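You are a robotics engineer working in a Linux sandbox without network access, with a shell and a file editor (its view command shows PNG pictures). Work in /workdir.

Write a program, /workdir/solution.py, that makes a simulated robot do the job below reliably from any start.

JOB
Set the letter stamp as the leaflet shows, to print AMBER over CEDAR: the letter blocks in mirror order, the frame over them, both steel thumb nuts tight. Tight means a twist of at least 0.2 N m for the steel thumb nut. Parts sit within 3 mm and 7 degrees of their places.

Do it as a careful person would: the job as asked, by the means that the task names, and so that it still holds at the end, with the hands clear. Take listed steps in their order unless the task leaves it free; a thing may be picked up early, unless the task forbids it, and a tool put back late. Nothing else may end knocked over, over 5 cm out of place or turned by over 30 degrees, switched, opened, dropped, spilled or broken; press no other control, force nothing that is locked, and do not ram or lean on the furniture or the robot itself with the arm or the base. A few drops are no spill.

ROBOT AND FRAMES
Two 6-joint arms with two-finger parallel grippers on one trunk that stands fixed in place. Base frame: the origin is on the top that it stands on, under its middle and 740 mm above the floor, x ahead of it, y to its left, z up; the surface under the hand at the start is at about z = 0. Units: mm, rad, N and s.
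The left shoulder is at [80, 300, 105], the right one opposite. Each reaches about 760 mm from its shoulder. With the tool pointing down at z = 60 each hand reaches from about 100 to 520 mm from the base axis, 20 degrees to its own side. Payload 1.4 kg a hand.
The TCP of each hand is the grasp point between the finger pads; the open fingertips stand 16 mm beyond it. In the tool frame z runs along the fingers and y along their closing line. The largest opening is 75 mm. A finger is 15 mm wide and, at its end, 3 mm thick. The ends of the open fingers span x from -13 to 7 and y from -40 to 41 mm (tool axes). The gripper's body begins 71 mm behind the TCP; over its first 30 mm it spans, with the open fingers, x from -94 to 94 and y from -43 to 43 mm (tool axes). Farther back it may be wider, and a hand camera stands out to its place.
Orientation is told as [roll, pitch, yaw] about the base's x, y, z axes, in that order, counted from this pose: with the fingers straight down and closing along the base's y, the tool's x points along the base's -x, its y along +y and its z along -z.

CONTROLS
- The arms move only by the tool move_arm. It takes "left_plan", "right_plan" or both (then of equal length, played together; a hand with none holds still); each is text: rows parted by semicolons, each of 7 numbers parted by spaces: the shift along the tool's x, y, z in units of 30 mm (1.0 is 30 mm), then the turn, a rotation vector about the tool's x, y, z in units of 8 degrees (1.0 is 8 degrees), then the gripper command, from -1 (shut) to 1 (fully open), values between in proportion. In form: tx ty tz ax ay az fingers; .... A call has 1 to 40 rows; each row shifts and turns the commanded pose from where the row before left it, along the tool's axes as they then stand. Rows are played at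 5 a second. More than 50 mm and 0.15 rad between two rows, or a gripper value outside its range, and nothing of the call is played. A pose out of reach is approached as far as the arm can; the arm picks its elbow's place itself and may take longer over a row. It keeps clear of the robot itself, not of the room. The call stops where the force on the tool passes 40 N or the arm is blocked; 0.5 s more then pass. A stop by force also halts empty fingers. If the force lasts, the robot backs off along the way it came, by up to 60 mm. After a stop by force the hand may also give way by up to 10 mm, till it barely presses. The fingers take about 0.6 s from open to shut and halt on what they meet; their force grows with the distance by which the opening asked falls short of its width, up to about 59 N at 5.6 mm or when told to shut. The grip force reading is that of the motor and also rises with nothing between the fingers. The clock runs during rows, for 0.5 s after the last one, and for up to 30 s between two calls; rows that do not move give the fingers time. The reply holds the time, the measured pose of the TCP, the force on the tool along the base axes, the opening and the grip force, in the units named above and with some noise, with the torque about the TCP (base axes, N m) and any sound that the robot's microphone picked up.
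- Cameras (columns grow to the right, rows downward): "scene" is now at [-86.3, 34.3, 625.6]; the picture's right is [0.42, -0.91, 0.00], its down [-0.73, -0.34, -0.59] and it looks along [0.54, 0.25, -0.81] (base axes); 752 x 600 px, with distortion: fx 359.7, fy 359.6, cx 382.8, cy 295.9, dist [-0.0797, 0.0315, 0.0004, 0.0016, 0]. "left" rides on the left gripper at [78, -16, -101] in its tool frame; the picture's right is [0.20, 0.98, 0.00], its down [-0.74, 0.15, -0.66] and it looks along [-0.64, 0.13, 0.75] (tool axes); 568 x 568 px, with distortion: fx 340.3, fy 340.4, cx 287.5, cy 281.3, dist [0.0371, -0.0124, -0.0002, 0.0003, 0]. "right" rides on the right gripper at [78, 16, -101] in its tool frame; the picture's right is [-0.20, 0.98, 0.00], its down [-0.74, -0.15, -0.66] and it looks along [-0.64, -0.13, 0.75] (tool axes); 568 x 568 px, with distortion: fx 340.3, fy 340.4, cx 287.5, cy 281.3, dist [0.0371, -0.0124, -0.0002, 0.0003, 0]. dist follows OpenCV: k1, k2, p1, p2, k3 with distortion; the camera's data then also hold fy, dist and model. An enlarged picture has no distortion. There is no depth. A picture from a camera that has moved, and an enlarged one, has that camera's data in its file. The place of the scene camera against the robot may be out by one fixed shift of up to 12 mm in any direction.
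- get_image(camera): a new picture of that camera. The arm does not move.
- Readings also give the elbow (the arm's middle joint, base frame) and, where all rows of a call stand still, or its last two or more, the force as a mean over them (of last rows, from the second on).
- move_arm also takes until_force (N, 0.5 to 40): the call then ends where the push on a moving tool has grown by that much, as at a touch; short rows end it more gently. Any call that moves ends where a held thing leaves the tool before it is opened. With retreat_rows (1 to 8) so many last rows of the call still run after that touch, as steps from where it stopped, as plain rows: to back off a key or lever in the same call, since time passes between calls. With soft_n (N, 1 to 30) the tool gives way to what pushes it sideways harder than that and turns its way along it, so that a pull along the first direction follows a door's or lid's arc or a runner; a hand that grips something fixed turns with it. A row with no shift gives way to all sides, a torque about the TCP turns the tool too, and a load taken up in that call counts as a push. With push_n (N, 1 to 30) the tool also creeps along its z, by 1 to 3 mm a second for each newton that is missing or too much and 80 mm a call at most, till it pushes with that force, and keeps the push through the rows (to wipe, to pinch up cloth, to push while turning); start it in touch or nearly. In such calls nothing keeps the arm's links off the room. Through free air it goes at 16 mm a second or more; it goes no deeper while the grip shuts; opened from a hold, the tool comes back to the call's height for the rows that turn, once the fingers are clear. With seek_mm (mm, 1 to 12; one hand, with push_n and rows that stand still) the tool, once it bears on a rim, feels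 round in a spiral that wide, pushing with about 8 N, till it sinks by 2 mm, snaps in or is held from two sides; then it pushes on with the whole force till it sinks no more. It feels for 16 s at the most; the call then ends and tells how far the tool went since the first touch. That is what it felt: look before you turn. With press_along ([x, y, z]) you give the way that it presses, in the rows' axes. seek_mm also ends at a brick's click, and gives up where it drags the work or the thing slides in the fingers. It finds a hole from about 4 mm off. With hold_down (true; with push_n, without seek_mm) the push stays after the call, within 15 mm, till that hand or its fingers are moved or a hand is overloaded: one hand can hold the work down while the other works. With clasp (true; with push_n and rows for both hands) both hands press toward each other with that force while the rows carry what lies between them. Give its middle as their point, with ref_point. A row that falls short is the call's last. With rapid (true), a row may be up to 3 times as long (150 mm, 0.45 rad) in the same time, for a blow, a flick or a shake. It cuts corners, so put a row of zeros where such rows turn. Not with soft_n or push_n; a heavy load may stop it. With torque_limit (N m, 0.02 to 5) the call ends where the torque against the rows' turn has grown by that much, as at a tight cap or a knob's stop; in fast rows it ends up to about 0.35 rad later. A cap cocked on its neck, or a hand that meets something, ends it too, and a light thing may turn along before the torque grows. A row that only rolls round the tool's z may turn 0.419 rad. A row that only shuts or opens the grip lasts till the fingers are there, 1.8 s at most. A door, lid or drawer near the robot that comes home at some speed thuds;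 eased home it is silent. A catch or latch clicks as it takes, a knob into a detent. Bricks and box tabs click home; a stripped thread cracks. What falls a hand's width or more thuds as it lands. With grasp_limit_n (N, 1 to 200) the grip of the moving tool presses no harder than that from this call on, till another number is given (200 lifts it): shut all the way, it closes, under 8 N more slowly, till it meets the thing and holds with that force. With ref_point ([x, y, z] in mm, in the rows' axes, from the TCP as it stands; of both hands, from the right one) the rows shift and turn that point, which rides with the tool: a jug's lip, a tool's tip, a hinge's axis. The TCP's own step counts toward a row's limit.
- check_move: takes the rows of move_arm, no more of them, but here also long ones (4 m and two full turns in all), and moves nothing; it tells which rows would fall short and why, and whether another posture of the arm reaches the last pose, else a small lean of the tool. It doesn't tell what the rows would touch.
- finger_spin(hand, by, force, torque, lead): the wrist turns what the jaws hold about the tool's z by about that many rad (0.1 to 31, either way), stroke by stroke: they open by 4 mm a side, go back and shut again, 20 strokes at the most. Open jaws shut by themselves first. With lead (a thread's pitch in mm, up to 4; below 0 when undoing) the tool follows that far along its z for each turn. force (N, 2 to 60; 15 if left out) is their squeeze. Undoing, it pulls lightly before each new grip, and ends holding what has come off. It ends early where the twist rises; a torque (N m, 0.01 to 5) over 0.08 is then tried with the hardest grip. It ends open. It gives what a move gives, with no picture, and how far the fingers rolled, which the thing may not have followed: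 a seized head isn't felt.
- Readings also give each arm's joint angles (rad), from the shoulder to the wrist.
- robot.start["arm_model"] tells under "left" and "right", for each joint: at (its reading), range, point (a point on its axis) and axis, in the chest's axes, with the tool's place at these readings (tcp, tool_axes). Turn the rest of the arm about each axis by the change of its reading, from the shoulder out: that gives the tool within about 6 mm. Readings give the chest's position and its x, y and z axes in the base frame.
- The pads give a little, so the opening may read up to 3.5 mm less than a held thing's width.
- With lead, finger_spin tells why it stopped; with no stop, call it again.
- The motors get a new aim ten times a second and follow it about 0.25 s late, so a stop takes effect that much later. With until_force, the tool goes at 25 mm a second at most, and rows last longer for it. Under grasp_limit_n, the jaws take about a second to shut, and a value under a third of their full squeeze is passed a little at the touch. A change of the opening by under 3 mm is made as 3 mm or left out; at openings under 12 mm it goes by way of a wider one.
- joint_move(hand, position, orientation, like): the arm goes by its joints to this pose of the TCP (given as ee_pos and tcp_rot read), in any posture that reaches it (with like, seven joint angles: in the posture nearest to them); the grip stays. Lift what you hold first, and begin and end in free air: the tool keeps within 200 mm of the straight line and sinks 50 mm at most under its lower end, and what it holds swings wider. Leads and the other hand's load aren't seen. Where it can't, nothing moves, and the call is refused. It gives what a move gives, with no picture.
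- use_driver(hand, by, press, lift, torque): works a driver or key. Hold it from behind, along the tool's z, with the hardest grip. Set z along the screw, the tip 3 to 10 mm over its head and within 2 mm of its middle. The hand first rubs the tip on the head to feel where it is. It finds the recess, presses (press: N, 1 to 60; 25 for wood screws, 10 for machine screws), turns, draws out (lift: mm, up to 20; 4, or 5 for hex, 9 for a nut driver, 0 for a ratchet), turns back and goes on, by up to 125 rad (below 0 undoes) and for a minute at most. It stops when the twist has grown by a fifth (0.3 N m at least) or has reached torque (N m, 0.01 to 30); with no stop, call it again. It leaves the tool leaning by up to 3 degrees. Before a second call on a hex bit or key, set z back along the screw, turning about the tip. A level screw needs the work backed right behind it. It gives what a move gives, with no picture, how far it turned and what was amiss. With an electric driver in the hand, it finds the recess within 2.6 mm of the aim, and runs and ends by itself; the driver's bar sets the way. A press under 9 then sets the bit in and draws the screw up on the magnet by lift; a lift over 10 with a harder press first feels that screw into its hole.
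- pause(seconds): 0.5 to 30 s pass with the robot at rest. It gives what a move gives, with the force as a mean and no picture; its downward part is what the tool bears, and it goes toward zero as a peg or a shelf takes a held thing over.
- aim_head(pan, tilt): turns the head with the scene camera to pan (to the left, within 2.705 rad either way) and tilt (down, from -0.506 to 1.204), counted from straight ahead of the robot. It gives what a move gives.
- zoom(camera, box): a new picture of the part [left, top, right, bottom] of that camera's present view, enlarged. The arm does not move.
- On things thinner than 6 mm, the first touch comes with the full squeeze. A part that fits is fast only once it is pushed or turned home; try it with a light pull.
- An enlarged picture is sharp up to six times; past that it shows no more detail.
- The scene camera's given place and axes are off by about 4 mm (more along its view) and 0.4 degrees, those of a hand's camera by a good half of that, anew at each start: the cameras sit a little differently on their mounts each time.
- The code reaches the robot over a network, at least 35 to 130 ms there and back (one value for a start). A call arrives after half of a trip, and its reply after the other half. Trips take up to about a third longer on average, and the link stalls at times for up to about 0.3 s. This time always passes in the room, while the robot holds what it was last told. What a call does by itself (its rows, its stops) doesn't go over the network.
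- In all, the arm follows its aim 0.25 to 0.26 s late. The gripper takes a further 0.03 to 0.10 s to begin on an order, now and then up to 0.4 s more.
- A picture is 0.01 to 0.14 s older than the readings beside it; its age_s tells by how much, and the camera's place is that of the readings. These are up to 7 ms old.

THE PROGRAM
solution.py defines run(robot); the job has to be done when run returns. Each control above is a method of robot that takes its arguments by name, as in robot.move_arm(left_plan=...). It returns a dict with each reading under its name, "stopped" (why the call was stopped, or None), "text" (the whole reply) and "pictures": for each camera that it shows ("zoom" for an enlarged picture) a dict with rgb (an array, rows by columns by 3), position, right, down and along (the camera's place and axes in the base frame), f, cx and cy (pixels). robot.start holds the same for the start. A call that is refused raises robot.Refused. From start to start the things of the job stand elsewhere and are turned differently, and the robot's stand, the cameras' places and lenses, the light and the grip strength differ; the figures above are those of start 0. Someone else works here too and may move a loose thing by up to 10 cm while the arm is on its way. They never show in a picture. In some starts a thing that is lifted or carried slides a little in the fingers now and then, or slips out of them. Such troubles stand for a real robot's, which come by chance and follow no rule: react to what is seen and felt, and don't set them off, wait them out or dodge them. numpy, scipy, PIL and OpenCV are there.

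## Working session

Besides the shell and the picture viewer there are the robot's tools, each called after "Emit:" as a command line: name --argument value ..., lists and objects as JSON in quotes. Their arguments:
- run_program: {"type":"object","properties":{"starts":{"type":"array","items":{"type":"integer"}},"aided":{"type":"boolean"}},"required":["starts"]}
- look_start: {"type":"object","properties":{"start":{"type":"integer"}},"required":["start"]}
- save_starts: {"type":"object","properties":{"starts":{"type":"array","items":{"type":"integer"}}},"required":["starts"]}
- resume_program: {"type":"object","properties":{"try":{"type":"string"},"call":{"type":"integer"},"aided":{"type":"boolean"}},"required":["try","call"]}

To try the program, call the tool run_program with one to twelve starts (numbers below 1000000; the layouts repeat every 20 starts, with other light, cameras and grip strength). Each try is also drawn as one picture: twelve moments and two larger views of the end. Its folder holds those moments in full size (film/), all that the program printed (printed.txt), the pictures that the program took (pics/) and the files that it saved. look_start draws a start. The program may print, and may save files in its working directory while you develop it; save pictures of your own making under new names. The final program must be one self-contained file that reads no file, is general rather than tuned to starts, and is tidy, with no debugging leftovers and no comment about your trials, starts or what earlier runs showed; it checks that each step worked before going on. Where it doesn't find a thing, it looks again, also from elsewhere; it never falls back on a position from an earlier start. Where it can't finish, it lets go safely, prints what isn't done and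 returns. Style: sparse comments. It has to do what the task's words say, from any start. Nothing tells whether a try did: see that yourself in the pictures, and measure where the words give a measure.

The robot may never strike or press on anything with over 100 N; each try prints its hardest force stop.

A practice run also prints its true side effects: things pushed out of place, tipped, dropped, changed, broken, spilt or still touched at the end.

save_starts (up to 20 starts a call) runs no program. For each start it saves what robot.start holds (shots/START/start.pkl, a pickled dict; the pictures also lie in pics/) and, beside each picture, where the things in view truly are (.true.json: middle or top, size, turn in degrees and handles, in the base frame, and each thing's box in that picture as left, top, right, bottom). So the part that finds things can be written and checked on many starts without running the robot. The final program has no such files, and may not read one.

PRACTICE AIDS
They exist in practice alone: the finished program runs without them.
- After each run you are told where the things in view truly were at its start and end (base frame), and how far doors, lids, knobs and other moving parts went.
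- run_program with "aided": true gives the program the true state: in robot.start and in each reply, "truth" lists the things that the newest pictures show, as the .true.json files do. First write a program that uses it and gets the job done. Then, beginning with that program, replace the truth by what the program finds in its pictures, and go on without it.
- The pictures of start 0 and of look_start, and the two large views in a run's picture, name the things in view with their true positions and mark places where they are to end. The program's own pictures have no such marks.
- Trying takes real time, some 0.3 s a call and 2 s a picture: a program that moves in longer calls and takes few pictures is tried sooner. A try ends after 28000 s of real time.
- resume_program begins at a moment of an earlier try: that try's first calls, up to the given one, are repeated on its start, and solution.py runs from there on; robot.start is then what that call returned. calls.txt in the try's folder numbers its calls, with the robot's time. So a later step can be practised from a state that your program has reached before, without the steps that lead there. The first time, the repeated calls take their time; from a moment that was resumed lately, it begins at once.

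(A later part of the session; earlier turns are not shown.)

```bash
cd /workdir && cat src/c_parts.py
```

```text
# ---------------------------------------------------------------- the parts (origins: middle of the underside)

ROWS = (('AMBER', 17.03), ('CEDAR', -17.03))
PITCH, RIM, POCKET_DEPTH, STUD_X, STUD_TOP = 15.63, 21., 9., 64., 40.
HOLDER_HALF, TRAY_HALF, TRAY_FLOOR = (82., 36.), (159.7, 88.75), 6.2
RAILS, RAILS_AT = 18.2, (-60., 47.)
LETTER_TOP, GLYPH_TOP = 24.1, 26.4
FRAME_TOP, FRAME_HALF = 5.5, (78.05, 29.65)
NUT_RADIUS, BOSS_RADIUS, NUT_BOSS, NUT_TOP, NUT_LEAD, NUT_SEAT = 12.2, 7.3, 4., 15.2, 6.5, 27.2
MIDDLE = {'letter': 13., 'nut': 9.6}
TIP = 14.8


# Outlines of the raised letters as they print, in tenths of a millimetre.
GLYPHS = {
    'A': '-13,62 -52,-62 -30,-62 -20,-30 20,-30 30,-62 52,-62 13,62 | 0,40 14,-10 -14,-10',
    'B': '-52,62 -52,-62 14,-62 39,-54 52,-30 47,-10 28,3 42,15 45,36 33,57 8,62'
         '| -26,42 10,42 20,35 20,21 8,13 -26,13 | -26,-7 14,-7 27,-17 27,-34 12,-42 -26,-42',
    'C': '3,62 -21,57 -40,43 -52,12 -50,-22 -37,-47 -18,-59 6,-62 30,-56 44,-44 52,-28 33,-19 21,-37 3,-42 '
         '-16,-35 -28,-13 -28,14 -17,35 2,42 21,37 31,23 50,28 41,48 25,59',
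    'D': '-52,62 -52,-62 0,-62 28,-54 46,-34 52,0 46,34 28,54 0,62'
         '| -27,42 -2,42 18,33 28,12 28,-12 18,-33 -2,-42 -27,-42',
    'E': '48,62 -52,62 -52,-62 52,-62 52,-42 -25,-42 -25,-9 43,-9 43,11 -25,11 -25,42 48,42',
    'K': '-52,62 -52,-62 -29,-62 -29,-17 -15,-5 26,-62 52,-62 2,9 48,62 23,62 -29,6 -29,62',
    'L': '-52,62 -52,-62 52,-62 52,-42 -23,-42 -23,62',
    'M': '-52,62 -52,-62 -33,-62 -33,38 -7,-62 7,-62 33,38 33,-62 52,-62 52,62 24,62 0,-27 -24,62',
    'P': '-52,62 -52,-62 -25,-62 -25,-18 12,-18 36,-12 50,7 51,33 37,55 10,62 | -25,42 8,42 22,35 25,22 21,9 8,2 -25,2',
    'R': '-52,62 -52,-62 -28,-62 -28,-15 -1,-15 26,-62 52,-62 22,-10 40,2 47,25 42,47 27,59 5,62'
         '| -28,42 6,42 19,37 23,24 19,11 6,5 -28,5',
    'T': '52,62 -52,62 -52,42 -13,42 -13,-62 13,-62 13,42 52,42',
}


class Letter(Shape):
    """A letter block: a foot, a narrower body and on it the black letter in mirror image."""

    FACE = np.array([(x, y, LETTER_TOP) for x in np.arange(-6, 6.1, .6) for y in np.arange(-6.9, 7, .6)])

    def __init__(self, outlines):
        half = [(9.9, .35), (9.95, 8.4), (7.4, 8.5), (7.4, LETTER_TOP - .2)]
        profile = half + [(-y, z) for y, z in half[::-1]]
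        edges = [((-6.45, y, z), (6.45, y, z)) for y, z in profile]
        for x in (-6.45, 6.45):
            edges += loop([(x, y, z) for y, z in profile])
        boxes = [((-6.45, -9.9, .35), (6.45, 9.9, 8.4)), ((-6.45, -7.4, .35), (6.45, 7.4, LETTER_TOP - .2))]
        spots = grid((-6.5, 6.5), (0,), 12, -1) + grid((0,), (-10, 10), 4, -1) + grid((0,), (0,), GLYPH_TOP, -1)
        super().__init__(edges, boxes, spots=spots)
        self.top = GLYPH_TOP
        self.rough = Shape(edges, boxes + [((-5.2, -6.2, 9), (5.2, 6.2, GLYPH_TOP))], spots=spots)
        rings = [np.array([p.split(',') for p in ring.split()], int) * (-1, 1) for ring in outlines.split('|')]
        self.mask = cv2.fillPoly(np.zeros((160, 160), np.uint8), [(ring + 80).astype(np.int32) for ring in rings], 1)
        self.core = cv2.erode(self.mask, np.ones((5, 5), np.uint8))
        self.walls = np.concatenate([loop(ring / 10) for ring in rings])

    def inked(self, P, eye, mask=None):
        """Whether the lines of sight through the points P cross the raised letter."""
        slope = (eye - P)[:, :2] / np.maximum(eye[2] - P[:, 2:], 1e-3)
        levels = np.linspace(LETTER_TOP, GLYPH_TOP, 5) - P[:, 2:]
        cells = np.clip(np.rint((P[:, None, :2] + slope[:, None] * levels[..., None]) * 10) + 80, 0, 159).astype(int)
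        return (self.mask if mask is None else mask)[cells[..., 1], cells[..., 0]].any(1)

    def hides(self, P, eye):
        return super().hides(P, eye) | self.inked(P, eye, self.core)

    def outline(self, eye):
        along = self.walls[:, 1] - self.walls[:, 0]
        facing = ((eye[:2] - self.walls[:, 0]) * along[:, ::-1] * (-1, 1)).sum(1) > 0
        z = np.where(facing, LETTER_TOP, GLYPH_TOP)[:, None, None] * np.ones((2, 1))
        return np.concatenate([self.edges, np.concatenate([self.walls, z], 2)])

    def likeness(self, view, T):
        """How well the top looks like this letter, up to 1."""
        P = self.FACE[view.shows(view.project(apply(T, self.FACE)), 4)]
        if len(P) < 100:
            return 0.
        grey = view.sample(view.grey, view.project(apply(T, P)))
        light = np.clip(grey - np.percentile(grey, 20), 0, .45)
        return float(-standard(light) @ standard(self.inked(P, apply(inv(T), view.T[:3, 3])) * 1.))


def standard(values):
    values = values - values.mean()
    return values / (norm(values) + 1e-6)


def letter_guesses(view, middle, half, scale=1.5):
    """Places round a point at the level of their tops where letters may stand, each with its likeliest names and poses."""
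    plan, n = view.plan(middle, half + 12, scale), int(12 * scale)
    X, Y = np.meshgrid(np.arange(-n, n + 1) / scale, np.arange(n, -n - 1, -1) / scale)
    kinds, scores, grey = [], [], plan.grey - plan.grey.mean()
    for yaw in np.radians(np.arange(0, 360, 15)):
        U = flat(*middle[:2], middle[2] - GLYPH_TOP, yaw)
        P, eye = np.stack([X, Y, 0 * X + GLYPH_TOP], -1).reshape(-1, 3) @ U[:3, :3], apply(inv(U), view.T[:3, 3])
        body = Shape(boxes=[((-6.2, -7.2, LETTER_TOP - 5), (6.2, 7.2, LETTER_TOP))]).hides(2 * P - eye, eye)
        area = body.reshape(X.shape).astype(np.float32)
        mean, square, free = (cv2.filter2D(a, -1, area / area.sum()) for a in (grey, grey ** 2, plan.free * np.float32(1)))
        weight = (free > .9) / np.sqrt((abs(square - mean ** 2) + .1 ** 2) * area.sum())
        for name, letter in LETTERS.items():
            kernel = area.copy()
            kernel[area > 0] = -standard(letter.inked(P[body], eye) * 1.)
            kinds.append((name, yaw))
            scores.append((cv2.filter2D(grey, -1, kernel) * weight).astype(np.float16))
    scores = np.array(scores)
    best, places = scores.max(0).astype(np.float32), []
    while best.max() > .5 and len(places) < 30:
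        v, u = np.unravel_index(best.argmax(), best.shape)
        cv2.circle(best, (int(u), int(v)), int(11 * scale), 0., -1)
        v, u = max(0, v - 2), max(0, u - 2)
        near, guesses = scores[:, v:v + 5, u:u + 5], {}
        for k in np.argsort(-near.max((1, 2)))[:12]:
            dv, du = np.unravel_index(near[k].argmax(), near[k].shape)
            x, y, z = plan.on_level((u + du, v + dv), middle[2])[0]
            guesses.setdefault((kinds[k][0], round(kinds[k][1] / 1.6 + .4)), flat(x, y, z - GLYPH_TOP, kinds[k][1]))
        places.append([(name, T) for (name, _), T in guesses.items()][:4])
    return places


def outline_guesses(shape, view, middle, half, yaws, count):
    """The likeliest poses of a part with a flat top round a point at the level of that top."""
    lid = Shape(shape.edges[(shape.edges[..., 2] == shape.top).all(1)])
    plan = view.plan(middle, half + abs(lid.edges).max(), 1.5)
    found = search_edges(lid, variants(pose(middle - shape.top * UP), yaws), plan, half, slack=2, keep=count, each=count)
    return [flat(*T[:3, 3], yaw_of(T)) for T in found]


def holder_shape():
    edges = rectangle(0, 0, 82, 36, RIM) + rectangle(0, 0, 82, 36, 5) + uprights(82, 36, 5, RIM)
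    for _, y in ROWS:
        for i in range(5):
            edges += rectangle((i - 2) * PITCH, y, 7, 10.5, RIM)
    for x in (-STUD_X, STUD_X):
        edges += circle(x, 0, 3, STUD_TOP, 8)
    spots = (grid(np.linspace(-77, 77, 10), (-32, 32), RIM, 1) + grid((-77, -47, 47, 77), (-18, 0, 18), RIM, 1)
             + grid(np.linspace(-77, 77, 6), (-43, 43), RIM, -1) + grid((-89, 89), np.linspace(-30, 30, 6), RIM, -1))
    return Shape(edges, [((-82, -36, 5), (82, 36, RIM))], [(x, 0, 3, RIM, STUD_TOP) for x in (-STUD_X, STUD_X)], spots)


def frame_shape():
    (x, y), z = FRAME_HALF, FRAME_TOP
    edges = rectangle(0, 0, x, y, z) + rectangle(0, 0, x, y, 0)
    for s in (-1, 1):
        edges += rectangle(0, s * 17.05, 38.7, 8.2, z) + circle(s * STUD_X, 0, 3.3, z, 10)
    boxes = [((-x, -y, 0), (-38.7, y, z)), ((38.7, -y, 0), (x, y, z)), ((-x, -8.85, 0), (x, 8.85, z)),
             ((-x, -y, 0), (x, -25.25, z)), ((-x, 25.25, 0), (x, y, z))]
    spots = grid((-72, -48, 48, 72), (-22, 22), z, -1) + grid((-45, -15, 15, 45), (0,), z, -1)
    return Shape(edges, boxes, spots=spots)


def nut_shape():
    edges = circle(0, 0, NUT_RADIUS, NUT_TOP, 16) + circle(0, 0, 3, NUT_TOP, 8)
    boxes = [((-a, -b, NUT_BOSS), (a, b, NUT_TOP)) for a, b in ((8.4, 8.4), (11, 4.5), (4.5, 11))]
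    return Shape(edges, boxes, [(0, 0, NUT_RADIUS, NUT_BOSS, NUT_TOP)], grid((-6, 6), (-6, 6), NUT_TOP, -1))


def fallen_letter_shape():
    """Any letter block in any pose, with its origin in its middle."""
    spots = [(x, y, z, 1) for z in (11, 22) for x, y in ((6.5, 4), (6.5, -4), (-6.5, 4), (-6.5, -4), (4.5, 7.5),
                                                         (-4.5, 7.5), (4.5, -7.5), (-4.5, -7.5))]
    spots += grid((-6.5, 6.5), (-6, 6), 4, 1) + grid((-3, 3), (-10, 10), 4, 1) + grid((-3, 3), (-6, 0, 6), .3, 1)
    spots += grid((-4, 4), (-5, 0, 5), GLYPH_TOP + .1, -1)
    letter = LETTERS['A'].rough
    return Shape.joined([(Shape(letter.edges, letter.boxes, spots=spots), pose((0, 0, -MIDDLE['letter'])))])


def fallen_nut_shape():
    """A nut in any pose, with its origin in the middle of its head."""
    half = (NUT_TOP - NUT_BOSS) / 2
    edges, boxes, frames, posts = [], [], [], [(0, 0, NUT_RADIUS, -half, half), (0, 0, BOSS_RADIUS, -half - NUT_BOSS, -half)]
    for _, _, r, z0, z1 in posts:
        edges += circle(0, 0, r, z0) + circle(0, 0, r, z1)
        boxes += [((-.97 * r, -.2 * r, z0), (.97 * r, .2 * r, z1))] * 8
        frames += [flat(0, 0, 0, a) for a in np.arange(8) * math.pi / 8]
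    return Shape(edges + circle(0, 0, 3, half, 8) + circle(0, 0, 3, -half - NUT_BOSS, 8), boxes, posts, frames=frames)


def attitudes(step, spins):
    """Turns that point a part's axis every way, step rad apart."""
    return [turn(heading * UP) @ turn((0, tilt, 0)) @ turn((spin - heading) * UP)
            for tilt in np.linspace(0, math.pi, round(math.pi / step) + 1)
            for heading in np.linspace(0, 2 * math.pi, max(1, round(2 * math.pi * math.sin(tilt) / step)), False)
            for spin in spins]


def tray_shape():
    x, y = TRAY_HALF
    spots = (grid(np.linspace(-150, 150, 15), (-80, -33, 14, 80), TRAY_FLOOR, 1)
             + grid(np.linspace(-150, 150, 11), (-y - 12, y + 12), 10, -1)
             + grid((-x - 12, x + 12), np.linspace(-80, 80, 7), 10, -1))
    return Shape(rectangle(0, 0, x, y, 11) + rectangle(0, 0, x, y, 1.4), [((-x, -y, 1.4), (x, y, 6))], spots=spots)


def fitting_shapes():
    """What else the gripper may meet: the tray's rim and rails, and the holder's studs."""
    (x, y), (u, v) = TRAY_HALF, RAILS_AT
    tray = [((-x, -y, 0), (6 - x, y, 11)), ((x - 6, -y, 0), (x, y, 11)), ((-x, -y, 0), (x, 6 - y, 11)),
            ((-x, y - 6, 0), (x, y, 11)), ((-x, -y, 0), (x, y, TRAY_FLOOR))]
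    tray += [((u + a - 5, v - 35, 0), (u + a + 5, v + 31, RAILS)) for a in (-55, 55)]
    return Shape(boxes=tray), Shape(boxes=[((a - 4, -4, 0), (a + 4, 4, STUD_TOP)) for a in (-STUD_X, STUD_X)])


def finger_shape(opening):
    """The outlines of the open fingers as their own camera sees them."""
    back = np.array([(7.3, 2.2, TIP - 1), (7.9, 6.8, -14), (8.85, 16.6, -40)])
    pad = np.array([(7, 0, TIP), (-5.7, 0, TIP), (-34.2, 0, -25)])
    lines = [(line + (0, opening / 2, 0)) * (1, s, 1) for line in (back, pad) for s in (-1, 1)]
    return Shape([edge for line in lines for edge in zip(line, line[1:])])


def finger_hulls(opening):
    sections = [[(x, y + opening / 2, z) for x in xs for y in (0, thick)] for xs, thick, z in
                (((-5.7, 7.3), 2.5, TIP), ((-26.5, 7.9), 6.8, -14), ((-56, 11), 25, -55))]
    hulls = [np.array(a + b) * (1, s, 1) for a, b in zip(sections, sections[1:]) for s in (-1, 1)]
    return hulls + [box_corners((-70, -62, -95), (18, 62, -56))]


LETTERS = {name: Letter(outlines) for name, outlines in GLYPHS.items()}
HOLDER, FRAME, NUT, TRAY = holder_shape(), frame_shape(), nut_shape(), tray_shape()
TRAY_FITTINGS, STUDS = fitting_shapes()
FALLEN = {'fallen letter': fallen_letter_shape(), 'fallen nut': fallen_nut_shape()}
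SHAPES = dict(LETTERS, frame=FRAME, nut=NUT, **FALLEN)
ATTITUDES = {'fallen letter': attitudes(rad(25), np.radians(range(0, 180, 30))), 'fallen nut': attitudes(rad(20), (0,))}
SEATS = ([(name, flat((i - 2) * PITCH, y, RIM - POCKET_DEPTH, 0)) for word, y in ROWS for i, name in enumerate(word[::-1])]
         + [('frame', flat(0, 0, RIM + .4, 0))] + [('nut', flat(x, 0, NUT_SEAT, 0)) for x in (-STUD_X, STUD_X)])
```

```bash
cd /workdir && cat src/d_hand.py
```

```text
# ---------------------------------------------------------------- what is believed, the cameras and the hands

class Trouble(Exception):
    """A step didn't work."""


class Belief:
    """One Kalman filter over the errors of arms and cameras and the places of tray and holder."""

    def __init__(self):
        self.x, self.P = np.zeros(0), np.zeros((0, 0))

    def add(self, spread):
        block = slice(len(self.x), len(self.x) + len(spread))
        self.x = np.r_[self.x, np.zeros(len(spread))]
        self.P = np.pad(self.P, (0, len(spread)))
        self.loosen(block, spread)
        return block

    def loosen(self, block, spread, keep=1.):
        self.x[block] *= keep
        self.P[block] *= keep
        self.P[:, block] *= keep
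        self.P[block, block] += np.diag(np.square(spread))

    def learn(self, C, S, moved, information):
        """Takes in a fit that moved a pose whose error is C x, with the covariance S before the fit."""
        gain = self.P @ C.T @ np.linalg.inv(S)
        self.x += gain @ moved
        self.P -= gain @ (S - np.linalg.inv(np.linalg.inv(S) + information)) @ gain.T


class Head:
    """The scene camera."""

    def __init__(self, robot, belief):
        self.robot, self.belief = robot, belief
        self.block = self.play = belief.add([8, 8, 8] + [rad(.5)] * 3)
        self.wide = None

    @property
    def T(self):
        return nudged(self.wide.given, self.belief.x[self.block])

    def basis(self):
        return np.eye(6)

    def place(self, view):
        view.T = nudged(view.given, self.belief.x[self.block])
        return view

    def aim(self, pan, tilt):
        self.robot.aim_head(pan=pan, tilt=tilt)
        self.robot.pause(seconds=.5)
        self.belief.loosen(self.block, [1, 1, 1] + [rad(.1)] * 3)
        return self.picture()

    def picture(self):
        self.wide = View(self.robot.get_image(camera='scene')['pictures']['scene'])
        return self.place(self.wide)

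    def zoom(self, points, margin):
        """An enlarged picture of some points and margin mm around them."""
        wide = self.place(self.wide)
        uv = wide.project(points)
        middle = (uv.min(0) + uv.max(0)) / 2
        half = np.ptp(uv, axis=0) / 2 + margin * wide.f / wide.local(points)[:, 2].mean()
        half = np.array([1.25, 1.]) * min(280., max(half[0] / 1.25, half[1], 40.))
        middle = np.clip(middle, half, (wide.w, wide.h) - half)
        box = [int(v) for v in (*(middle - half), *(middle + half))]
        return self.place(View(self.robot.zoom(camera='scene', box=box)['pictures']['zoom']))


class Hand:
    """One arm with its gripper and camera. Poses called M are as the arm reads them, those called T are true."""

    PLAY = np.array([1., 1., .8, rad(.3), rad(.3), rad(.3)])

    def __init__(self, robot, belief, side):
        start = robot.start
        self.robot, self.belief, self.side = robot, belief, side
        self.chain = Chain(start['arm_model'][side], pose(start['chest position'], np.array(start['chest axes']).T))
        self.block = belief.add(np.r_[[rad(2.2)] * 6, [rad(.7)] * 4, [1.] * 3, self.PLAY])
        self.play = slice(self.block.stop - 6, self.block.stop)
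        self.note(start)
        self.aim, self.opening = self.M, 75.
        self.lenses, self.mount = {}, np.eye(4)

    def note(self, reply):
        self.reply = reply
        turned = Rotation.from_euler('xyz', reply[self.side + '_tcp_rot']).as_matrix()
        self.M = pose(reply[self.side + '_ee_pos'], turned @ TOOL_DOWN)
        self.width = reply[self.side + '_width']

    def basis(self, M=None):
        """How the true pose depends on joint offsets, sag under the hand's weight, the arm's foot and play."""
        M = self.M if M is None else M
        J = self.chain.forward(self.chain.solve(M)[0])[1]
        lever = J[2] + np.cross(J[3:].T, M[:3, :3] @ (-25, 0, -120))[:, 2]
        return np.c_[J, J[:, 1:5] * lever[1:5] / (300, 300, 100, 100), np.eye(6)[:, :3], np.eye(6)]

    def true(self, M):
        return nudged(M, self.basis(M) @ self.belief.x[self.block])

    @property
    def T(self):
        return self.true(self.M)

    def command(self, T):
        """The pose to ask for so that the hand truly gets to T."""
        M = T
        for _ in range(2):
            M = nudged(M, gap(T, self.true(M)))
        return M

    # pictures

    def place(self, view):
        view.T = self.T @ self.mount @ self.lenses[view.lens]
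        return view

    def picture(self, lens='wide'):
        if lens == 'wide':
            view = View(self.robot.get_image(camera=self.side)['pictures'][self.side])
        else:
            view = View(self.robot.zoom(camera=self.side, box=CLOSE_UP)['pictures']['zoom'])
        view.lens = lens
        self.M = view.given @ inv(self.lenses.setdefault(lens, inv(self.M) @ view.given))
        view.T = self.mount @ self.lenses[lens]
        for hull in finger_hulls(self.width):
            view.cover(hull, .55 * view.f[0] / 140)
        return self.place(view)

    def find_fingers(self):
        """Sets the camera's place on the gripper by where it sees the open fingers."""
        view = View(self.robot.get_image(camera=self.side)['pictures'][self.side])
        view.T = self.lenses.setdefault('wide', inv(self.M) @ view.given)
        shape, covariance = finger_shape(self.width), doubt([2.5] * 3 + [rad(.2)] * 3)
        guesses = [pose(U[:3, 3]) for U in search_edges(shape, [np.eye(4)], view, 9, keep=2)] + [np.eye(4)]
        fit = max((fit_edges(shape, U, [view], covariance, 5, prior=np.eye(4), spacing=7) for U in guesses),
                  key=lambda f: f.support)
        if fit.support > .75:
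            self.mount = inv(fit.T)
        return fit.support > .75

    # moves

    def run(self, poses, openings=None, rest=0, **options):
        """Plays one row for each pose. Returns why it stopped early, if it did."""
        poses = list(poses) or [self.aim]
        openings = [self.opening] * len(poses) if openings is None else list(openings)
        poses = [self.chain.nearest(M) for M in poses]
        steps = [(M, opening) for start, end, opening in zip([self.aim] + poses, poses, openings)
                 for M in self.line(end, 45, start)] + [(poses[-1], openings[-1])] * rest
        before, stopped = self.M, None
        for first in range(0, len(steps), 40):
            rows = []
            for M, self.opening in steps[first:first + 40]:
                step, self.aim = inv(self.aim) @ M, M
                rows.append((*step[:3, 3] / 30, *turn_vector(step) / rad(8), self.opening / 37.5 - 1))
            plan = ';'.join(' '.join('%.5f' % v for v in row) for row in rows)
            self.note(self.robot.move_arm(**{self.side + '_plan': plan}, **options))
            stopped, short = self.reply['stopped'], 'out of reach' in self.reply['text']
            if short and norm(gap(self.M, self.aim) * (1, 1, 1, 100, 100, 100)) > 20:
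                stopped = stopped or 'out of reach'
            if stopped or short:
                self.aim = self.M
            if stopped:
                break
        self.moved(before)
        return stopped

    def moved(self, before):
        d = gap(self.M, before)
        keep = math.exp(-(norm(d[:3]) + 100 * norm(d[3:]) + 8) / 150)
        self.belief.loosen(self.play, self.PLAY * math.sqrt(1 - keep ** 2), keep)

    def line(self, M, step=12., start=None, least=1):
        """Poses along the straight way to M."""
        start = self.aim if start is None else start
        d = gap(M, start)
        n = max(least, math.ceil(max(norm(d[:3]) / step, norm(d[3:]) / min(.145, step / 100))))
        return [nudged(start, d * (i + 1) / n) for i in range(n)]

    def reachable(self, M):
        """M, leant outward as far as the arm needs."""
        axis = np.cross(np.r_[M[:2, 3] - self.chain.point[0, :2], 0], UP)
        for lean in np.radians(np.arange(0, 62, 2.)):
            leant = nudged(M, np.r_[0, 0, 0, axis / norm(axis) * lean])
            if self.chain.solve(leant)[1] > .015:
                return leant
        return M

    def polar(self, M):
        """A pose as bearing, distance and height from the arm's foot, then lean and roll from that bearing."""
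        d = M[:2, 3] - self.chain.point[0, :2]
        bearing = math.atan2(d[1], d[0])
        R = turn(-bearing * UP) @ M[:3, :3]
        lean = np.cross(-UP, R[:, 2])
        lean *= math.atan2(norm(lean), -R[2, 2]) / max(norm(lean), 1e-9)
        return np.array([bearing, norm(d), M[2, 3], lean[0], lean[1], hand_yaw(turn(-lean) @ R)])

    def unpolar(self, bearing, distance, z, lean_x, lean_y, roll):
        local = pose((distance, 0, z), turn((lean_x, lean_y, 0)) @ turn(roll * UP) @ TOOL_DOWN)
        return flat(*self.chain.point[0, :2], 0, bearing) @ local

    def way(self, M, height):
        """Poses up to a height, round the arm's foot and down to M."""
        a, b = self.polar(self.aim), self.polar(M)
        top = (0, 0, 1, 0, 0, 0)
        corners = [a, a + np.multiply(top, max(0, height - a[2])), b + np.multiply(top, max(0, height - b[2])), b]
        poses = [self.aim]
        for (p, q), step in zip(zip(corners, corners[1:]), (14, 28, 18)):
            n = math.ceil(norm((q - p) * (p[1], 1, 1, 250, 250, 220)) / step * 1.3)
            for t in np.arange(1, n + 1) / max(n, 1):
                eased = t - .3 * math.sin(2 * math.pi * t) / (2 * math.pi)
                poses += self.line(self.reachable(self.unpolar(*(p + (q - p) * eased))), 40, poses[-1])
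        return poses[1:]

    def wind_up(self, M, start, rise):
        """Poses that come down on M with the slack of the gears always taken up the same way."""
        above = shifted(M, rise * UP)
        q = self.chain.solve(above)[0]
        wound = nudged(above, self.chain.forward(q)[1] @ np.radians(WIND_UP))
        return (self.line(wound, 10, start, 2) + [wound] + self.line(above, 10, wound, 3) + [above]
                + self.line(M, 6, above))

    def come_to(self, M, rise, height=None):
        """Comes down on M from rise mm above it; with a height, from afar and at that height."""
        poses = self.line(shifted(self.aim, rise * UP), 10) if height is None else self.way(shifted(M, rise * UP), height)
        self.check(self.run(poses + self.wind_up(M, (poses or [self.aim])[-1], rise), rest=2))

    def slide(self, d, step=6., rest=0):
        self.check(self.run(self.line(shifted(self.aim, d), step), rest=rest))

    def check(self, stopped):
        if stopped:
            raise Trouble('the %s hand stopped: %s' % (self.side, stopped))

    def set_opening(self, opening, step=75.):
        start = self.width if self.opening < self.width else self.opening
        n = max(1, math.ceil(abs(opening - start) / step))
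        openings = np.linspace(start, opening, n + 1)[1:]
        self.run([self.aim] * n, openings, rest=1)

    def grip(self, width):
        """Shuts the fingers gently on something of about that width; tells whether they hold it."""
        openings = list(np.arange(self.opening - 3.1, width - 7, -3.1)) + [0.]
        self.run([self.aim] * len(openings), openings, rest=1)
        return self.holds(width)

    def holds(self, width):
        return width - 4.2 < self.width < width + 1.2


CLOSE_UP = [137, 80, 437, 380]
WIND_UP = (1., 0, 0, 0, 2.1, 2.5)
```

```bash
cd /workdir && sed -n 1,260p src/e_world.py
```

```text
# ---------------------------------------------------------------- the things on the table

class Landmark:
    """The tray or the holder: it lies flat, and the parts on it tell the cameras where they are."""

    def __init__(self, belief, name, shape, half, colour):
        self.belief, self.name, self.shape, self.half, self.colour = belief, name, shape, half, colour
        self.block, self.known = belief.add([0, 0, 0]), False

    @property
    def T(self):
        x, y, yaw = self.belief.x[self.block]
        return flat(x, y, 0, yaw)

    def put(self, T, spread=10.):
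        self.belief.loosen(self.block, [spread, spread, rad(.3 * spread)], 0.)
        self.belief.x[self.block] = T[0, 3], T[1, 3], yaw_of(T)

    def corners(self, height, margin=0.):
        x, y = np.add(self.half, margin)
        return apply(self.T, box_corners((-x, -y, 0), (x, y, height)))

    def outside(self, point):
        """How far a point lies beyond its outline."""
        return max(abs(apply(inv(self.T), point)[:2]) - self.half)


def label(name):
    return 'letter ' + name if name in LETTERS else name


def kind(name):
    return 'letter' if name in LETTERS else name.split()[-1]


class Part:
    """A letter block, the frame or a nut. It goes with its base: a landmark or a hand."""

    def __init__(self, name, T, base, seat=None, eye=None):
        self.name, self.shape, self.seat = name, SHAPES[name], seat
        self.label = label(name)
        self.base, self.local = base, inv(base.T) @ T
        self.home, self.gripped, self.eye = None, None, eye

    @property
    def T(self):
        return self.base.T @ self.local

    def put(self, T, base=None):
        self.base = base or self.base
        self.local = inv(self.base.T) @ T

    def square(self):
        """The pads have centred the part between them and turned it to their faces."""
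        R = self.local[:3, :3]
        if kind(self.name) == 'nut':
            face = np.cross(R[:, 2], np.cross((0, 1, 0), R[:, 2]))
        else:
            face = R[:, np.argmax(abs(R[1]))]
        self.local = pose(self.local[:3, 3] * (1, 0, 1), turn(np.cross(face, (0, np.sign(face[1]), 0))) @ R)

    def slid(self):
        d = gap(self.local, self.gripped)
        return norm(d[:3]) + 10 * norm(d[3:])


def best_fit(name, view, starts, covariance, others, prior=None):
    """The best fit of one part by itself, from some poses."""
    scale = view.f[0] / view.local(starts[0][:3, 3])[2]
    reach, spacing = (1.3, 1.6) if name in LETTERS else (3., 2.5)
    return max((fit_edges(SHAPES[name], T, [view], covariance, reach, others, prior, max(5., spacing * scale))
                for T in starts), key=lambda fit: fit.support * min(1., fit.count / 15))


class World:
    def __init__(self, robot):
        self.robot, self.belief = robot, Belief()
        self.head = Head(robot, self.belief)
        self.hands = [Hand(robot, self.belief, side) for side in ('left', 'right')]
        self.tray = Landmark(self.belief, 'tray', TRAY, TRAY_HALF, 'wood')
        self.holder = Landmark(self.belief, 'holder', HOLDER, HOLDER_HALF, 'brass')
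        self.parts, self.oriented = [], False
        self.clutter, self.leaflet = np.zeros((0, 3)), None
        self.spares, self.upset, self.awkward = {}, False, []

    def loose(self, name):
        return [p for p in self.parts if p.name == name and p.seat is None]

    def seated(self, seat):
        return next((p for p in self.parts if p.seat == seat), None)

    def held(self):
        return next((p for p in self.parts if p.base in self.hands), None)

    def fallen(self):
        return [p for p in self.parts if p.name in FALLEN]

    def wanted(self):
        """The names of the parts to keep track of: the spare letters too, once something has fallen."""
        return [name for name, _ in SEATS] + list(self.spares) * self.upset

    def missing(self):
        names = collections.Counter(self.wanted()) - collections.Counter(p.name for p in self.parts)
        return collections.Counter(map(kind, names.elements())) - collections.Counter(kind(p.name) for p in self.fallen())

    def strays(self):
        """The spare letters that a fall has put out of their places."""
        gaps = {p.name: gap(p.T, self.tray.T @ self.spares[p.name]) for p in self.parts if p.name in self.spares}
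        return [name for name in self.spares if self.upset
                and (name not in gaps or norm(gaps[name][:2]) > 30 or abs(gaps[name][5]) > .4)]

    def nearest(self, point):
        return min((self.tray, self.holder), key=lambda mark: mark.outside(point))

    def ground(self, point):
        return RIM if self.holder.outside(point) < 0 else TRAY_FLOOR if self.tray.outside(point) < 0 else 0.

    def group(self, mark, without=None):
        return Shape.joined([(mark.shape, np.eye(4))]
                            + [(p.shape, p.local) for p in self.parts if p.base is mark and p is not without])

    def around(self, thing, but=None):
        """All that may hide a thing and the parts on it but one."""
        return Shape.joined([(t.shape, t.T) for t in self.parts + [self.holder]
                             if t is but or thing not in (t, getattr(t, 'base', t))])

    def obstacles(self, but):
        return Shape.joined([(t.shape, t.T) for t in self.parts + [self.holder] if t is not but]
                            + [(TRAY_FITTINGS, self.tray.T), (STUDS, self.holder.T),
                               (Shape(boxes=[((-999, -999, -99), (999, 999, 0))]), np.eye(4))])

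    # following what is known

    def sight(self, eye, view, mark, without=None):
        """Lays a landmark and its parts on a picture, and learns from that where the camera and the landmark are."""
        shape, L, others = self.group(mark, without), mark.T, self.around(mark, without)
        carry = np.eye(6)
        carry[:3, 3:] = np.cross(np.eye(3), L[:3, 3] - eye.T[:3, 3]).T
        C = np.zeros((6, len(self.belief.x)))
        C[:, eye.block] = -carry @ eye.basis()
        C[[0, 1, 5], mark.block] = np.eye(3)

        def covariance():
            return C @ self.belief.P @ C.T + doubt([.1] * 3 + [rad(.05)] * 3)

        def search():
            lean = 1.5 * max(spread[3:5])
            for tilt in ((0, 0), (lean, 0), (-lean, 0), (0, lean), (0, -lean))[:5 if lean > rad(1.5) else 1]:
                poses = variants(nudged(L, np.r_[0, 0, 0, tilt, 0]), steps(2 * spread[5], rad(3)),
                                 steps(1.5 * spread[2], view.local(L[:3, 3])[2] / 25))
                yield from search_edges(shape, poses, view, 12 + 3 * max(spread[:2]), others, mark.colour)

        def fitted(U, slack):
            S = covariance() + doubt(slack)
            fit = fit_edges(shape, U, [view], S, 4.5, others, L)
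            for _ in range(4 if fit.support < .9 else 0):
                again = fit_edges(shape, fit.T, [view], S, 6, others, L)
                if again.support < fit.support + .01:
                    break
                fit = again
            fit.pull = (fit.information + np.linalg.inv(S)) @ gap(fit.T, L)
            return fit

        def moved():
            return np.linalg.solve(fit.information + np.linalg.inv(covariance()), fit.pull)

        spread, fit = np.sqrt(np.diag(covariance())), None
        eye.place(view)
        if max(spread[:3]) < 2.5:
            fit, free = fitted(L, [0] * 6), fitted(L, [3] * 3 + [.012] * 3)
            fit = free if free.support > fit.support + .015 else fit
        if not fit or fit.support < .76 or fit.count < 25:
            bar = max(.7, fit.support + .08) if fit else .7
            for U in search():
                other = fitted(U, (3, 3, 2, .005, .005, .02))
                if other.count > 25 and other.support > bar and shape.match(view, other.T, mark.colour, others) > .62:
                    fit, bar = other, other.support
                if bar > .85:
                    break
        if not fit or fit.count < 25 or fit.support < (.55 if shape.match(view, fit.T, mark.colour, others) > .9 else .66):
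            return None
        surprise = gap(fit.T, L)
        if surprise @ np.linalg.solve(covariance(), moved()) > 25:
            self.belief.loosen(mark.block, abs(surprise[[0, 1, 5]]) * (norm(surprise[:2]) > 4) + (.3, .3, .002))
            self.belief.loosen(eye.play, np.minimum(abs(surprise), [3] * 3 + [.015] * 3))
        self.belief.learn(C, covariance(), moved(), fit.information)
        eye.place(view)
        if fit.support < .85:
            self.adjust([p for p in self.parts if p.base is mark and p is not without], view)
        return fit

    def adjust(self, parts, view):
        """Parts have some play where they stand: lays each on the picture by itself."""
        for part in parts:
            covariance = doubt((.6, .6, .02, 1e-4, 1e-4, 1e-4 if part.name == 'nut' else .01))
            fit = best_fit(part.name, view, [part.T], covariance, self.around(part))
            if fit.count > 25 and fit.support > .85:
                part.put(fit.T)

    def in_hand(self, part, view, standing=False):
        """Measures how a held part sits between the fingers. It may have slid along the pads, or been pushed
        aside by them where it still stands."""
        name, tool, others = part.name, part.base.T, self.around(part)
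        step = 1.5 if name in LETTERS else 3.
        if name in FALLEN:
            starts = [shifted(part.T, x * tool[:3, 0]) for x in steps(3, step)]
            fit = best_fit(name, view, starts, doubt((1.5, .2, 1, .004, .1, .004), tool), others)
        elif standing:
            covariance = doubt((1, 1, .15, .003, .003, 1e-4 if name == 'nut' else .01), part.T)
            fit = best_fit(name, view, [shifted(part.T, x * tool[:3, 0]) for x in steps(3, step)], covariance, others)
        else:
            fit = best_fit(name, view, [part.T], doubt((.4, .15, .4, .004, .012, .004), tool), others)
        if fit.support < .82 and not standing:
            pads = pose((0, 0, TIP - 5))
            starts = [tool @ pads @ pose((x, 0, z), turn((0, angle, 0))) @ inv(pads) @ part.local for x, z, angle in
                      itertools.product(steps(7, step), (0,) if name in LETTERS else steps(4, 4), steps(.2, .1))]
            other = best_fit(name, view, starts, doubt((1.5, .2, 1.5, .004, .04, .004), tool), others)
            for _ in range(3):
                other = best_fit(name, view, [other.T], doubt((3, .2, 3, .004, .1, .004), tool), others, part.T)
            if other.support > fit.support + .1:
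                fit = other
        if fit.support < .55:
            raise Trouble('the %s is not seen in the hand' % part.label)
        part.put(fit.T)
        return fit

    def check_seat(self, seat, view):
        """Looks whether its part sits in a seat of the holder, and notes what it finds.
        The frame and the nuts may still be some way up their studs."""
        name, T = SEATS[seat][0], self.holder.T @ SEATS[seat][1]
        self.parts = [p for p in self.parts if p.seat != seat]
        rises, spread, bar = {'nut': ((0, 2.5, 5, 7.5), (.2, .2, 2, .01, .01, 1e-4), .6),
                              'frame': ((0, 3, 6), (.5, .5, 1.5, .01, .01, .005), .7)
                              }.get(name, ((0,), (.4, .4, 1, .01, .01, .02), .85))
        shape = SHAPES[name]
        fit = best_fit(name, view, [shifted(T, z * UP) for z in rises], doubt(spread, T), self.around(None))
        rise = np.clip(gap(fit.T, T)[2], 0, rises[-1])
        T = shifted(T, rise * UP * (rise > 2.5 or name == 'nut'))
        if name in LETTERS and shape.likeness(view, fit.T) > .5:
            bar = .7
        if fit.support > bar and fit.count > 12 and abs(apply(fit.T, shape.edges) - apply(T, shape.edges)).max() < 3:
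            self.parts.append(Part(name, T, self.holder, seat))
        return fit

    # finding things

    def rests(self, name, T, eye):
        """The poses in which a part looks as at T and has something under it."""
        ray = eye - apply(T, (0, 0, SHAPES[name].top))
        on_holder = (RIM, *{'frame': (STUD_TOP,), 'nut': (NUT_SEAT,)}.get(name, (NUT_SEAT, RIM - POCKET_DEPTH)))
        for z in (0., TRAY_FLOOR, RAILS, *on_holder):
            U = shifted(T, ray * (z - T[2, 3]) / ray[2])
            if self.holder.outside(U[:3, 3]) < 0:
                levels = on_holder
            elif name == 'frame' and max(abs(apply(inv(self.tray.T), U[:3, 3])[:2] - RAILS_AT) - (45, 35)) < 0:
                levels = (RAILS,)
            else:
                levels = (TRAY_FLOOR,) if self.tray.outside(U[:3, 3]) < 0 else (0.,)
```

```bash
cd /workdir && sed -n 260,510p src/e_world.py
```

```text
                levels = (TRAY_FLOOR,) if self.tray.outside(U[:3, 3]) < 0 else (0.,)
            if z in levels:
                yield U

    def identify(self, guesses, view, part=None):
        """The name and pose that fit best among some guesses for one part, if any fits well."""
        best, others = (0., None), self.around(part)
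        for rank, (name, T) in enumerate(guesses):
            covariance = doubt((2, 2, .05, 1e-4, 1e-4, 1e-4 if name == 'nut' else .1))
            level = flat(*T[:3, 3], yaw_of(T))
            fit = best_fit(name, view, list(self.rests(name, level, view.T[:3, 3])) or [level], covariance, others)
            fit = best_fit(name, view, [fit.T], covariance, others)
            for _ in range(3 if name == 'frame' and fit.support < .85 else 0):
                aslant = best_fit(name, view, [T, fit.T], doubt((3, 3, 4, .08, .05, .04), T), others)
                fit = aslant if aslant.support > fit.support + .05 else fit
            likeness = SHAPES[name].likeness(view, fit.T) if name in LETTERS else 1.
            if name == 'nut':
                upended = [shifted(fit.T, z * UP) @ pose(R=turn((math.pi, 0, 0))) for z in (5.6, MIDDLE['nut'])]
                likeness *= best_fit('fallen nut', view, upended, covariance, others).support < fit.support + .03
            expected = part is not None and name == part.name and norm(gap(fit.T, part.T)[3:]) < .5
            if expected and fit.support > .86:
                likeness = max(likeness, .75)
            if fit.support > .74 and fit.count > (50 if name == 'frame' else 20) and likeness > .55:
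                best = max(best, (likeness + fit.support + .1 * expected, (name, fit.T)), key=lambda b: b[0])
            elif fit.support < .55 and name in LETTERS and rank == 0:
                break
        return best[1]

    def gather(self, view, middle, half):
        """Adds the loose parts that a picture shows within half mm of a place."""
        def at(z):
            return np.r_[middle[:2], z]

        places = []
        if 'frame' in self.missing():
            places.append([('frame', T) for T in outline_guesses(FRAME, view, at(22), half, steps(1.57, .05), 3)])
        if 'nut' in self.missing():
            places += [[('nut', T)] for T in outline_guesses(NUT, view, at(20), half, (0,), 6)]
        for guesses in places + letter_guesses(view, at(30), half):
            printed = self.before_leaflet(apply(guesses[0][1], (0, 0, 20))) < 12
            found = None if printed or self.taken(*guesses[0], 5) else self.identify(guesses, view)
            if found and not self.taken(*found, 9):
                self.add(*found, view.T[:3, 3])

    def add(self, name, T, eye):
        """Notes a part that seems to stand upright; on the tray's rim, or where it can't be taken, it counts as fallen."""
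        at = T[:3, 3]
        if kind(name) in MIDDLE and name in self.wanted():
            if abs(self.tray.outside(at) + 3) < 15 or sum(norm((p - at)[:2]) < 12 for p in self.awkward) > 1:
                name, T = 'fallen ' + kind(name), shifted(T, MIDDLE[kind(name)] * UP)
        self.parts.append(Part(name, T, self.nearest(at), eye=eye))

    def taken(self, name, T, within):
        """Whether another part is known to be there, or the frame over it."""
        for part in self.parts:
            d = apply(inv(part.T), T[:3, 3])
            if part.name == 'frame' != name:
                if name not in LETTERS and d[2] < 0 and max(abs(d[:2]) - FRAME_HALF) < 0:
                    return True
            elif norm(gap(part.T, T)[:2]) < within and (part.name == 'frame') == (name == 'frame'):
                return True
        return False

    def tumbled(self, name, view, middle, half, part=None):
        """Scores and poses of fallen parts, any way up, within half mm of a point. They lie on the ground,
        or else on the line of sight along which the part given was seen before."""
        shape, eye, others = FALLEN[name], view.T[:3, 3], self.around(part)
        near, colour = view.centred(middle, half + 20, 1.5), 'cream' if kind(name) == 'letter' else None
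        for other in self.parts:
            if other is not part and other.name != 'frame':
                near.cover(apply(other.T, other.shape.edges.reshape(-1, 3)) * .8 + .2 * apply(other.T, (0, 0, 10)), 0)
        poses, covariance = [pose(middle, R) for R in ATTITUDES[name]], doubt((2, 2, .5, .2, .2, .2))
        if part:
            sight = (middle - part.eye) / norm(middle - part.eye)
            covariance[:3, :3] = 1.2 ** 2 * np.eye(3) + 15 ** 2 * np.outer(sight, sight)
        found, tried = [], []
        for T in search_edges(shape, poses, near, half, None, colour, 2, 300, 1 if part else 4):
            ray = (T[:3, 3] - eye) / norm(T[:3, 3] - eye)
            if part:
                weight = np.linalg.inv(covariance[:3, :3]) @ ray
                T = shifted(T, ray * (weight @ (middle - T[:3, 3])) / (weight @ ray))
            else:
                T = shifted(T, ray * (self.ground(T[:3, 3]) - apply(T, shape.edges)[..., 2].min()) / ray[2])
            if (sum(norm(T[:3, 3] - p) < 8 for p in tried) >= (25 if part else 7) or self.before_leaflet(T[:3, 3]) < 12
                    or (not part and self.taken(name, T, 9))):
                continue
            tried.append(T[:3, 3])
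            anchor = middle if part else T[:3, 3]
            fit = best_fit(name, view, [T], covariance, others, pose(anchor, T[:3, :3]))
            if fit.support > .62:
                fit = best_fit(name, view, [fit.T], covariance, others, pose(anchor, fit.T[:3, :3]))
            match = shape.match(view, fit.T, colour, others) if colour else 1.
            if fit.support > (.72 if part else .83) and fit.count > 22 and match > .55:
                found.append((fit.support + .4 * match + .1 * min(1., fit.count / 45), fit.T, eye))
        return found

    def gather_fallen(self, views):
        """Looks for what is still missing in any pose, in some pictures of places."""
        for name in (name for name in FALLEN if kind(name) in self.missing()):
            found = [one for view, middle in views for one in self.tumbled(name, view, middle, 95)]
            for _, T, eye in sorted(found, key=lambda one: -one[0]):
                if kind(name) in self.missing() and not self.taken(name, T, 12):
                    self.parts.append(Part(name, T, self.nearest(T[:3, 3]), eye=eye))
                    self.upset = True

    def find(self, part, view):
        """Measures a loose part anew from close by, and reads it again if it is a letter."""
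        name, top = part.name, apply(part.T, (0, 0, part.shape.top))
        guesses = [(name, part.T)]
        if name in FALLEN:
            starts = search_edges(part.shape, [part.T], view, 8, self.around(part), keep=2) + [part.T]
            starts = [pose(T[:3, 3], part.T[:3, :3]) for T in starts]
            fit = best_fit(name, view, starts, doubt((2, 2, .7, .06, .06, .06)), self.around(part), part.T)
            found = (name, fit.T) if fit.support > .66 else None
        else:
            for place in letter_guesses(view, top, 6, 2.)[:1] if name in LETTERS else ():
                guesses = place + guesses + [(name, pose(place[0][1][:3, 3], part.T[:3, :3]))]
            if name == 'nut':
                guesses += [(name, T) for T in outline_guesses(NUT, view, top, 8, (0,), 1)]
            found = self.identify(guesses, view, part) or self.identify([(name, part.T)], view, part)
        if not found or found[0] != name:
            raise Trouble('the %s is not where it was' % part.label)
        part.put(found[1])

    def patch(self, view, mark):
        """The likeliest pose of a landmark, by its colour alone."""
        cell, half, level = 4., mark.half, mark.shape.top / 2
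        X, Y = np.meshgrid(np.arange(-40, 680, cell), np.arange(-520, 520, cell))
        uv = view.project(np.stack([X, Y, X * 0 + level], -1))
        seen = np.where(view.shows(uv), view.sample(view.colour(mark.colour), uv), -1).astype(np.float32)
        reach = np.arange(-(half[0] + 50) // cell, (half[0] + 50) // cell + 1) * cell
        A, B = np.meshgrid(reach, reach)
        best = (-1., None)
        for yaw in np.radians(np.arange(-180, 0, 3)):
            out = np.maximum(abs(A * math.cos(yaw) + B * math.sin(yaw)) - half[0],
                             abs(B * math.cos(yaw) - A * math.sin(yaw)) - half[1])
            inside, edge, outside = out < 0, (out < 0) & (out > -14), (out > 4) & (out < 18)
            kernel = inside / inside.sum() + edge / edge.sum() - outside / outside.sum()
            score = cv2.filter2D(seen, -1, kernel, anchor=(int(np.argmin(abs(reach))),) * 2, borderType=cv2.BORDER_REPLICATE)
            i = np.unravel_index(score.argmax(), score.shape)
            best = max(best, (score[i], flat(X[i], Y[i], 0, yaw)), key=lambda b: b[0])
        return best[1]

    def locate(self, mark, wide):
        """Finds a landmark with the scene camera, near where it was or else anywhere; gives an enlarged picture."""
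        before, anywhere = mark.T, self.patch(wide, mark)
        if mark.known and abs(gap(anywhere, before)[5]) > math.pi / 2:
            anywhere = anywhere @ flat(0, 0, 0, math.pi)
        for T, spread in ((before, 5), (anywhere, 10), (before, 35)) if mark.known else ((anywhere, 10), (anywhere, 30)):
            mark.put(T, spread)
            view = self.head.zoom(mark.corners(30), 2.5 * spread)
            if self.sight(self.head, view, mark):
                self.oriented &= mark is self.tray or norm(gap(mark.T, before)[:2]) < 5
                mark.known = True
                return view
        mark.put(before)
        raise Trouble('the %s is not in sight' % mark.name)

    def orient(self, view):
        """Turns the holder's axes so that its red strip is in front, if the picture shows a long side well."""
        T = self.holder.T
        eye = apply(inv(T), view.T[:3, 3])
        side = math.copysign(1, eye[1])
        P = np.array([(x, side * 36.1, z) for x in np.linspace(-25, 25, 11) for z in (11.5, 13, 14.5)])
        P = P[HOLDER.visible(P, view, T, Shape.joined([(p.shape, p.T) for p in self.parts + [self.tray]]))]
        facing = (abs(eye[1]) - 36) / norm(eye)
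        if len(P) > 12 and facing > .1:
            uv = view.project(apply(T, P))
            red, brass = ((view.sample(view.colour(name), uv) > 0).mean() for name in ('red', 'brass'))
            self.oriented = red > .5 or (brass > .8 and facing > .25)
            if self.oriented and (side > 0) == (red > .5):
                self.belief.x[self.holder.block.start + 2] += math.pi

    def check_seats(self, view):
        for seat in range(len(SEATS)):
            self.check_seat(seat, view)

    def tiles(self):
        """Places to look at: the tray and the holder first, then the table round them."""
        first = list(apply(self.tray.T, [(-80, 0, 20), (80, 0, 20)])) + [apply(self.holder.T, (0, 0, 20))]
        rest = [np.array([x, y, 20.]) for x in range(130, 600, 150) for y in range(-375, 400, 150)]
        return first + sorted(rest, key=lambda p: min(self.tray.outside(p), self.holder.outside(p)))

    def survey(self, pan, tilt):
        """Finds everything anew with the scene camera."""
        wide = self.head.aim(pan, tilt)
        self.parts = [p for p in self.parts if p.seat is not None or p is self.held()]
        self.locate(self.tray, wide)
        if self.leaflet is None:
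            self.leaflet = self.tray.T @ pose((0, 100, 0))
        view = self.locate(self.holder, wide)
        if not self.oriented:
            self.orient(view)
        self.check_seats(view)
        views = []
        for i, middle in enumerate(self.tiles()):
            if (i < 2 or self.missing() and (i < 3 or not self.fallen())) and wide.shows(wide.project(middle), 30):
                views.append((self.head.zoom(middle[None], 120), middle))
                self.gather(*views[-1], 95)
            if i > 1 and views:
                self.gather_fallen(views)
                views = []
        if not self.spares:
            self.spares = {p.name: p.local for p in self.parts
                           if p.base is self.tray and p.name in LETTERS and p.name not in self.wanted()}
        self.map_clutter(self.head.place(wide))

    def map_clutter(self, view):
        """Takes every outline outside the job's things for the top of something tall."""
        for mark in (self.tray, self.holder):
            view.cover(mark.corners(45, 4), 3)
        for part in self.parts:
            view.cover(apply(part.T, part.shape.edges.reshape(-1, 3)), 6)
        tone = cv2.GaussianBlur(view.tone, (0, 0), .8)
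        steep = np.hypot(*(np.linalg.norm(cv2.Sobel(tone, cv2.CV_32F, *o, scale=1 / 8), axis=2) for o in ((1, 0), (0, 1))))
        v, u = np.nonzero((steep > .06) & (view.free > 0))
        P = np.unique(np.rint(np.concatenate([view.on_level(np.c_[u, v], z) for z in (LOW, TALL)]) / 8), axis=0) * 8
        local = apply(inv(self.tray.T), P)
        self.clutter = P[(local[:, 1] < 0) | (abs(local[:, 0]) > 165)]

    def before_leaflet(self, P):
        """How far points lie in front of the leaflet, which leans back behind the tray."""
        P = apply(inv(self.leaflet), P)
        return .2 * P[..., 2] - P[..., 1]

    def clearance(self, T, obstacles=None):
        """Roughly how far the gripper's bulk stays from the table's things, the leaflet and the robot.
        It has to stay above the things of the job, unless these are given as obstacles."""
        P = apply(T, GRIPPER if obstacles is None else UNDERSIDE)
        room = [P[:, 2].min() - 48 if obstacles is None else 4 * obstacles.distance(P) - 32, self.before_leaflet(P).min()]
        for x, y, r in ((-15, 0, 40), *((*h.chain.point[0, :2], 60) for h in self.hands)):
            room.append(np.hypot(P[:, 0] - x, P[:, 1] - y).min() - r)
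        if min(room) < -15:
            return -math.inf
        near = self.clutter[np.linalg.norm(self.clutter[:, :2] - T[:2, 3], axis=1) < 170]
        apart = np.linalg.norm(P[:, None, :2] - near[:, :2], axis=2)
        return float(np.maximum(apart, P[:, 2:] - near[:, 2] + 8).min(initial=min(room)))


LOW, TALL = 32., 104.
FINGER = np.concatenate([np.linspace((x0, y0, TIP), (x1, y1, -14), 8) for x0, x1 in ((-5.7, -26.5), (.8, -9), (7.3, 7.9))
                         for y0, y1 in ((0, 0), (2.5, 6.8))])
GRIPPER = np.array([(x, s * y, z) for s in (-1, 1) for x, y, z in
                    ((-100, 0, -52), (-100, 48, -58), (-45, 48, -58), (12, 48, -58), (-60, 25, -45), (55, 30, -85),
                     (96, 38, -80), (96, 0, -80), (100, 38, -125), (-90, 45, -160), (5, 45, -160))], float)
UNDERSIDE = np.concatenate([GRIPPER] + [np.linspace(a, b, 6) * (1, s, 1) for s in (-1, 1) for a, b in (
    ((-100, 0, -52), (-100, 48, -58)), ((96, 0, -80), (96, 38, -80)), ((-100, 48, -58), (12, 48, -58)),
    ((-70, 0, -56), (-70, 48, -56)), ((70, 0, -85), (70, 35, -85)), ((-27, 16, -14), (-60, 25, -45)))])
```

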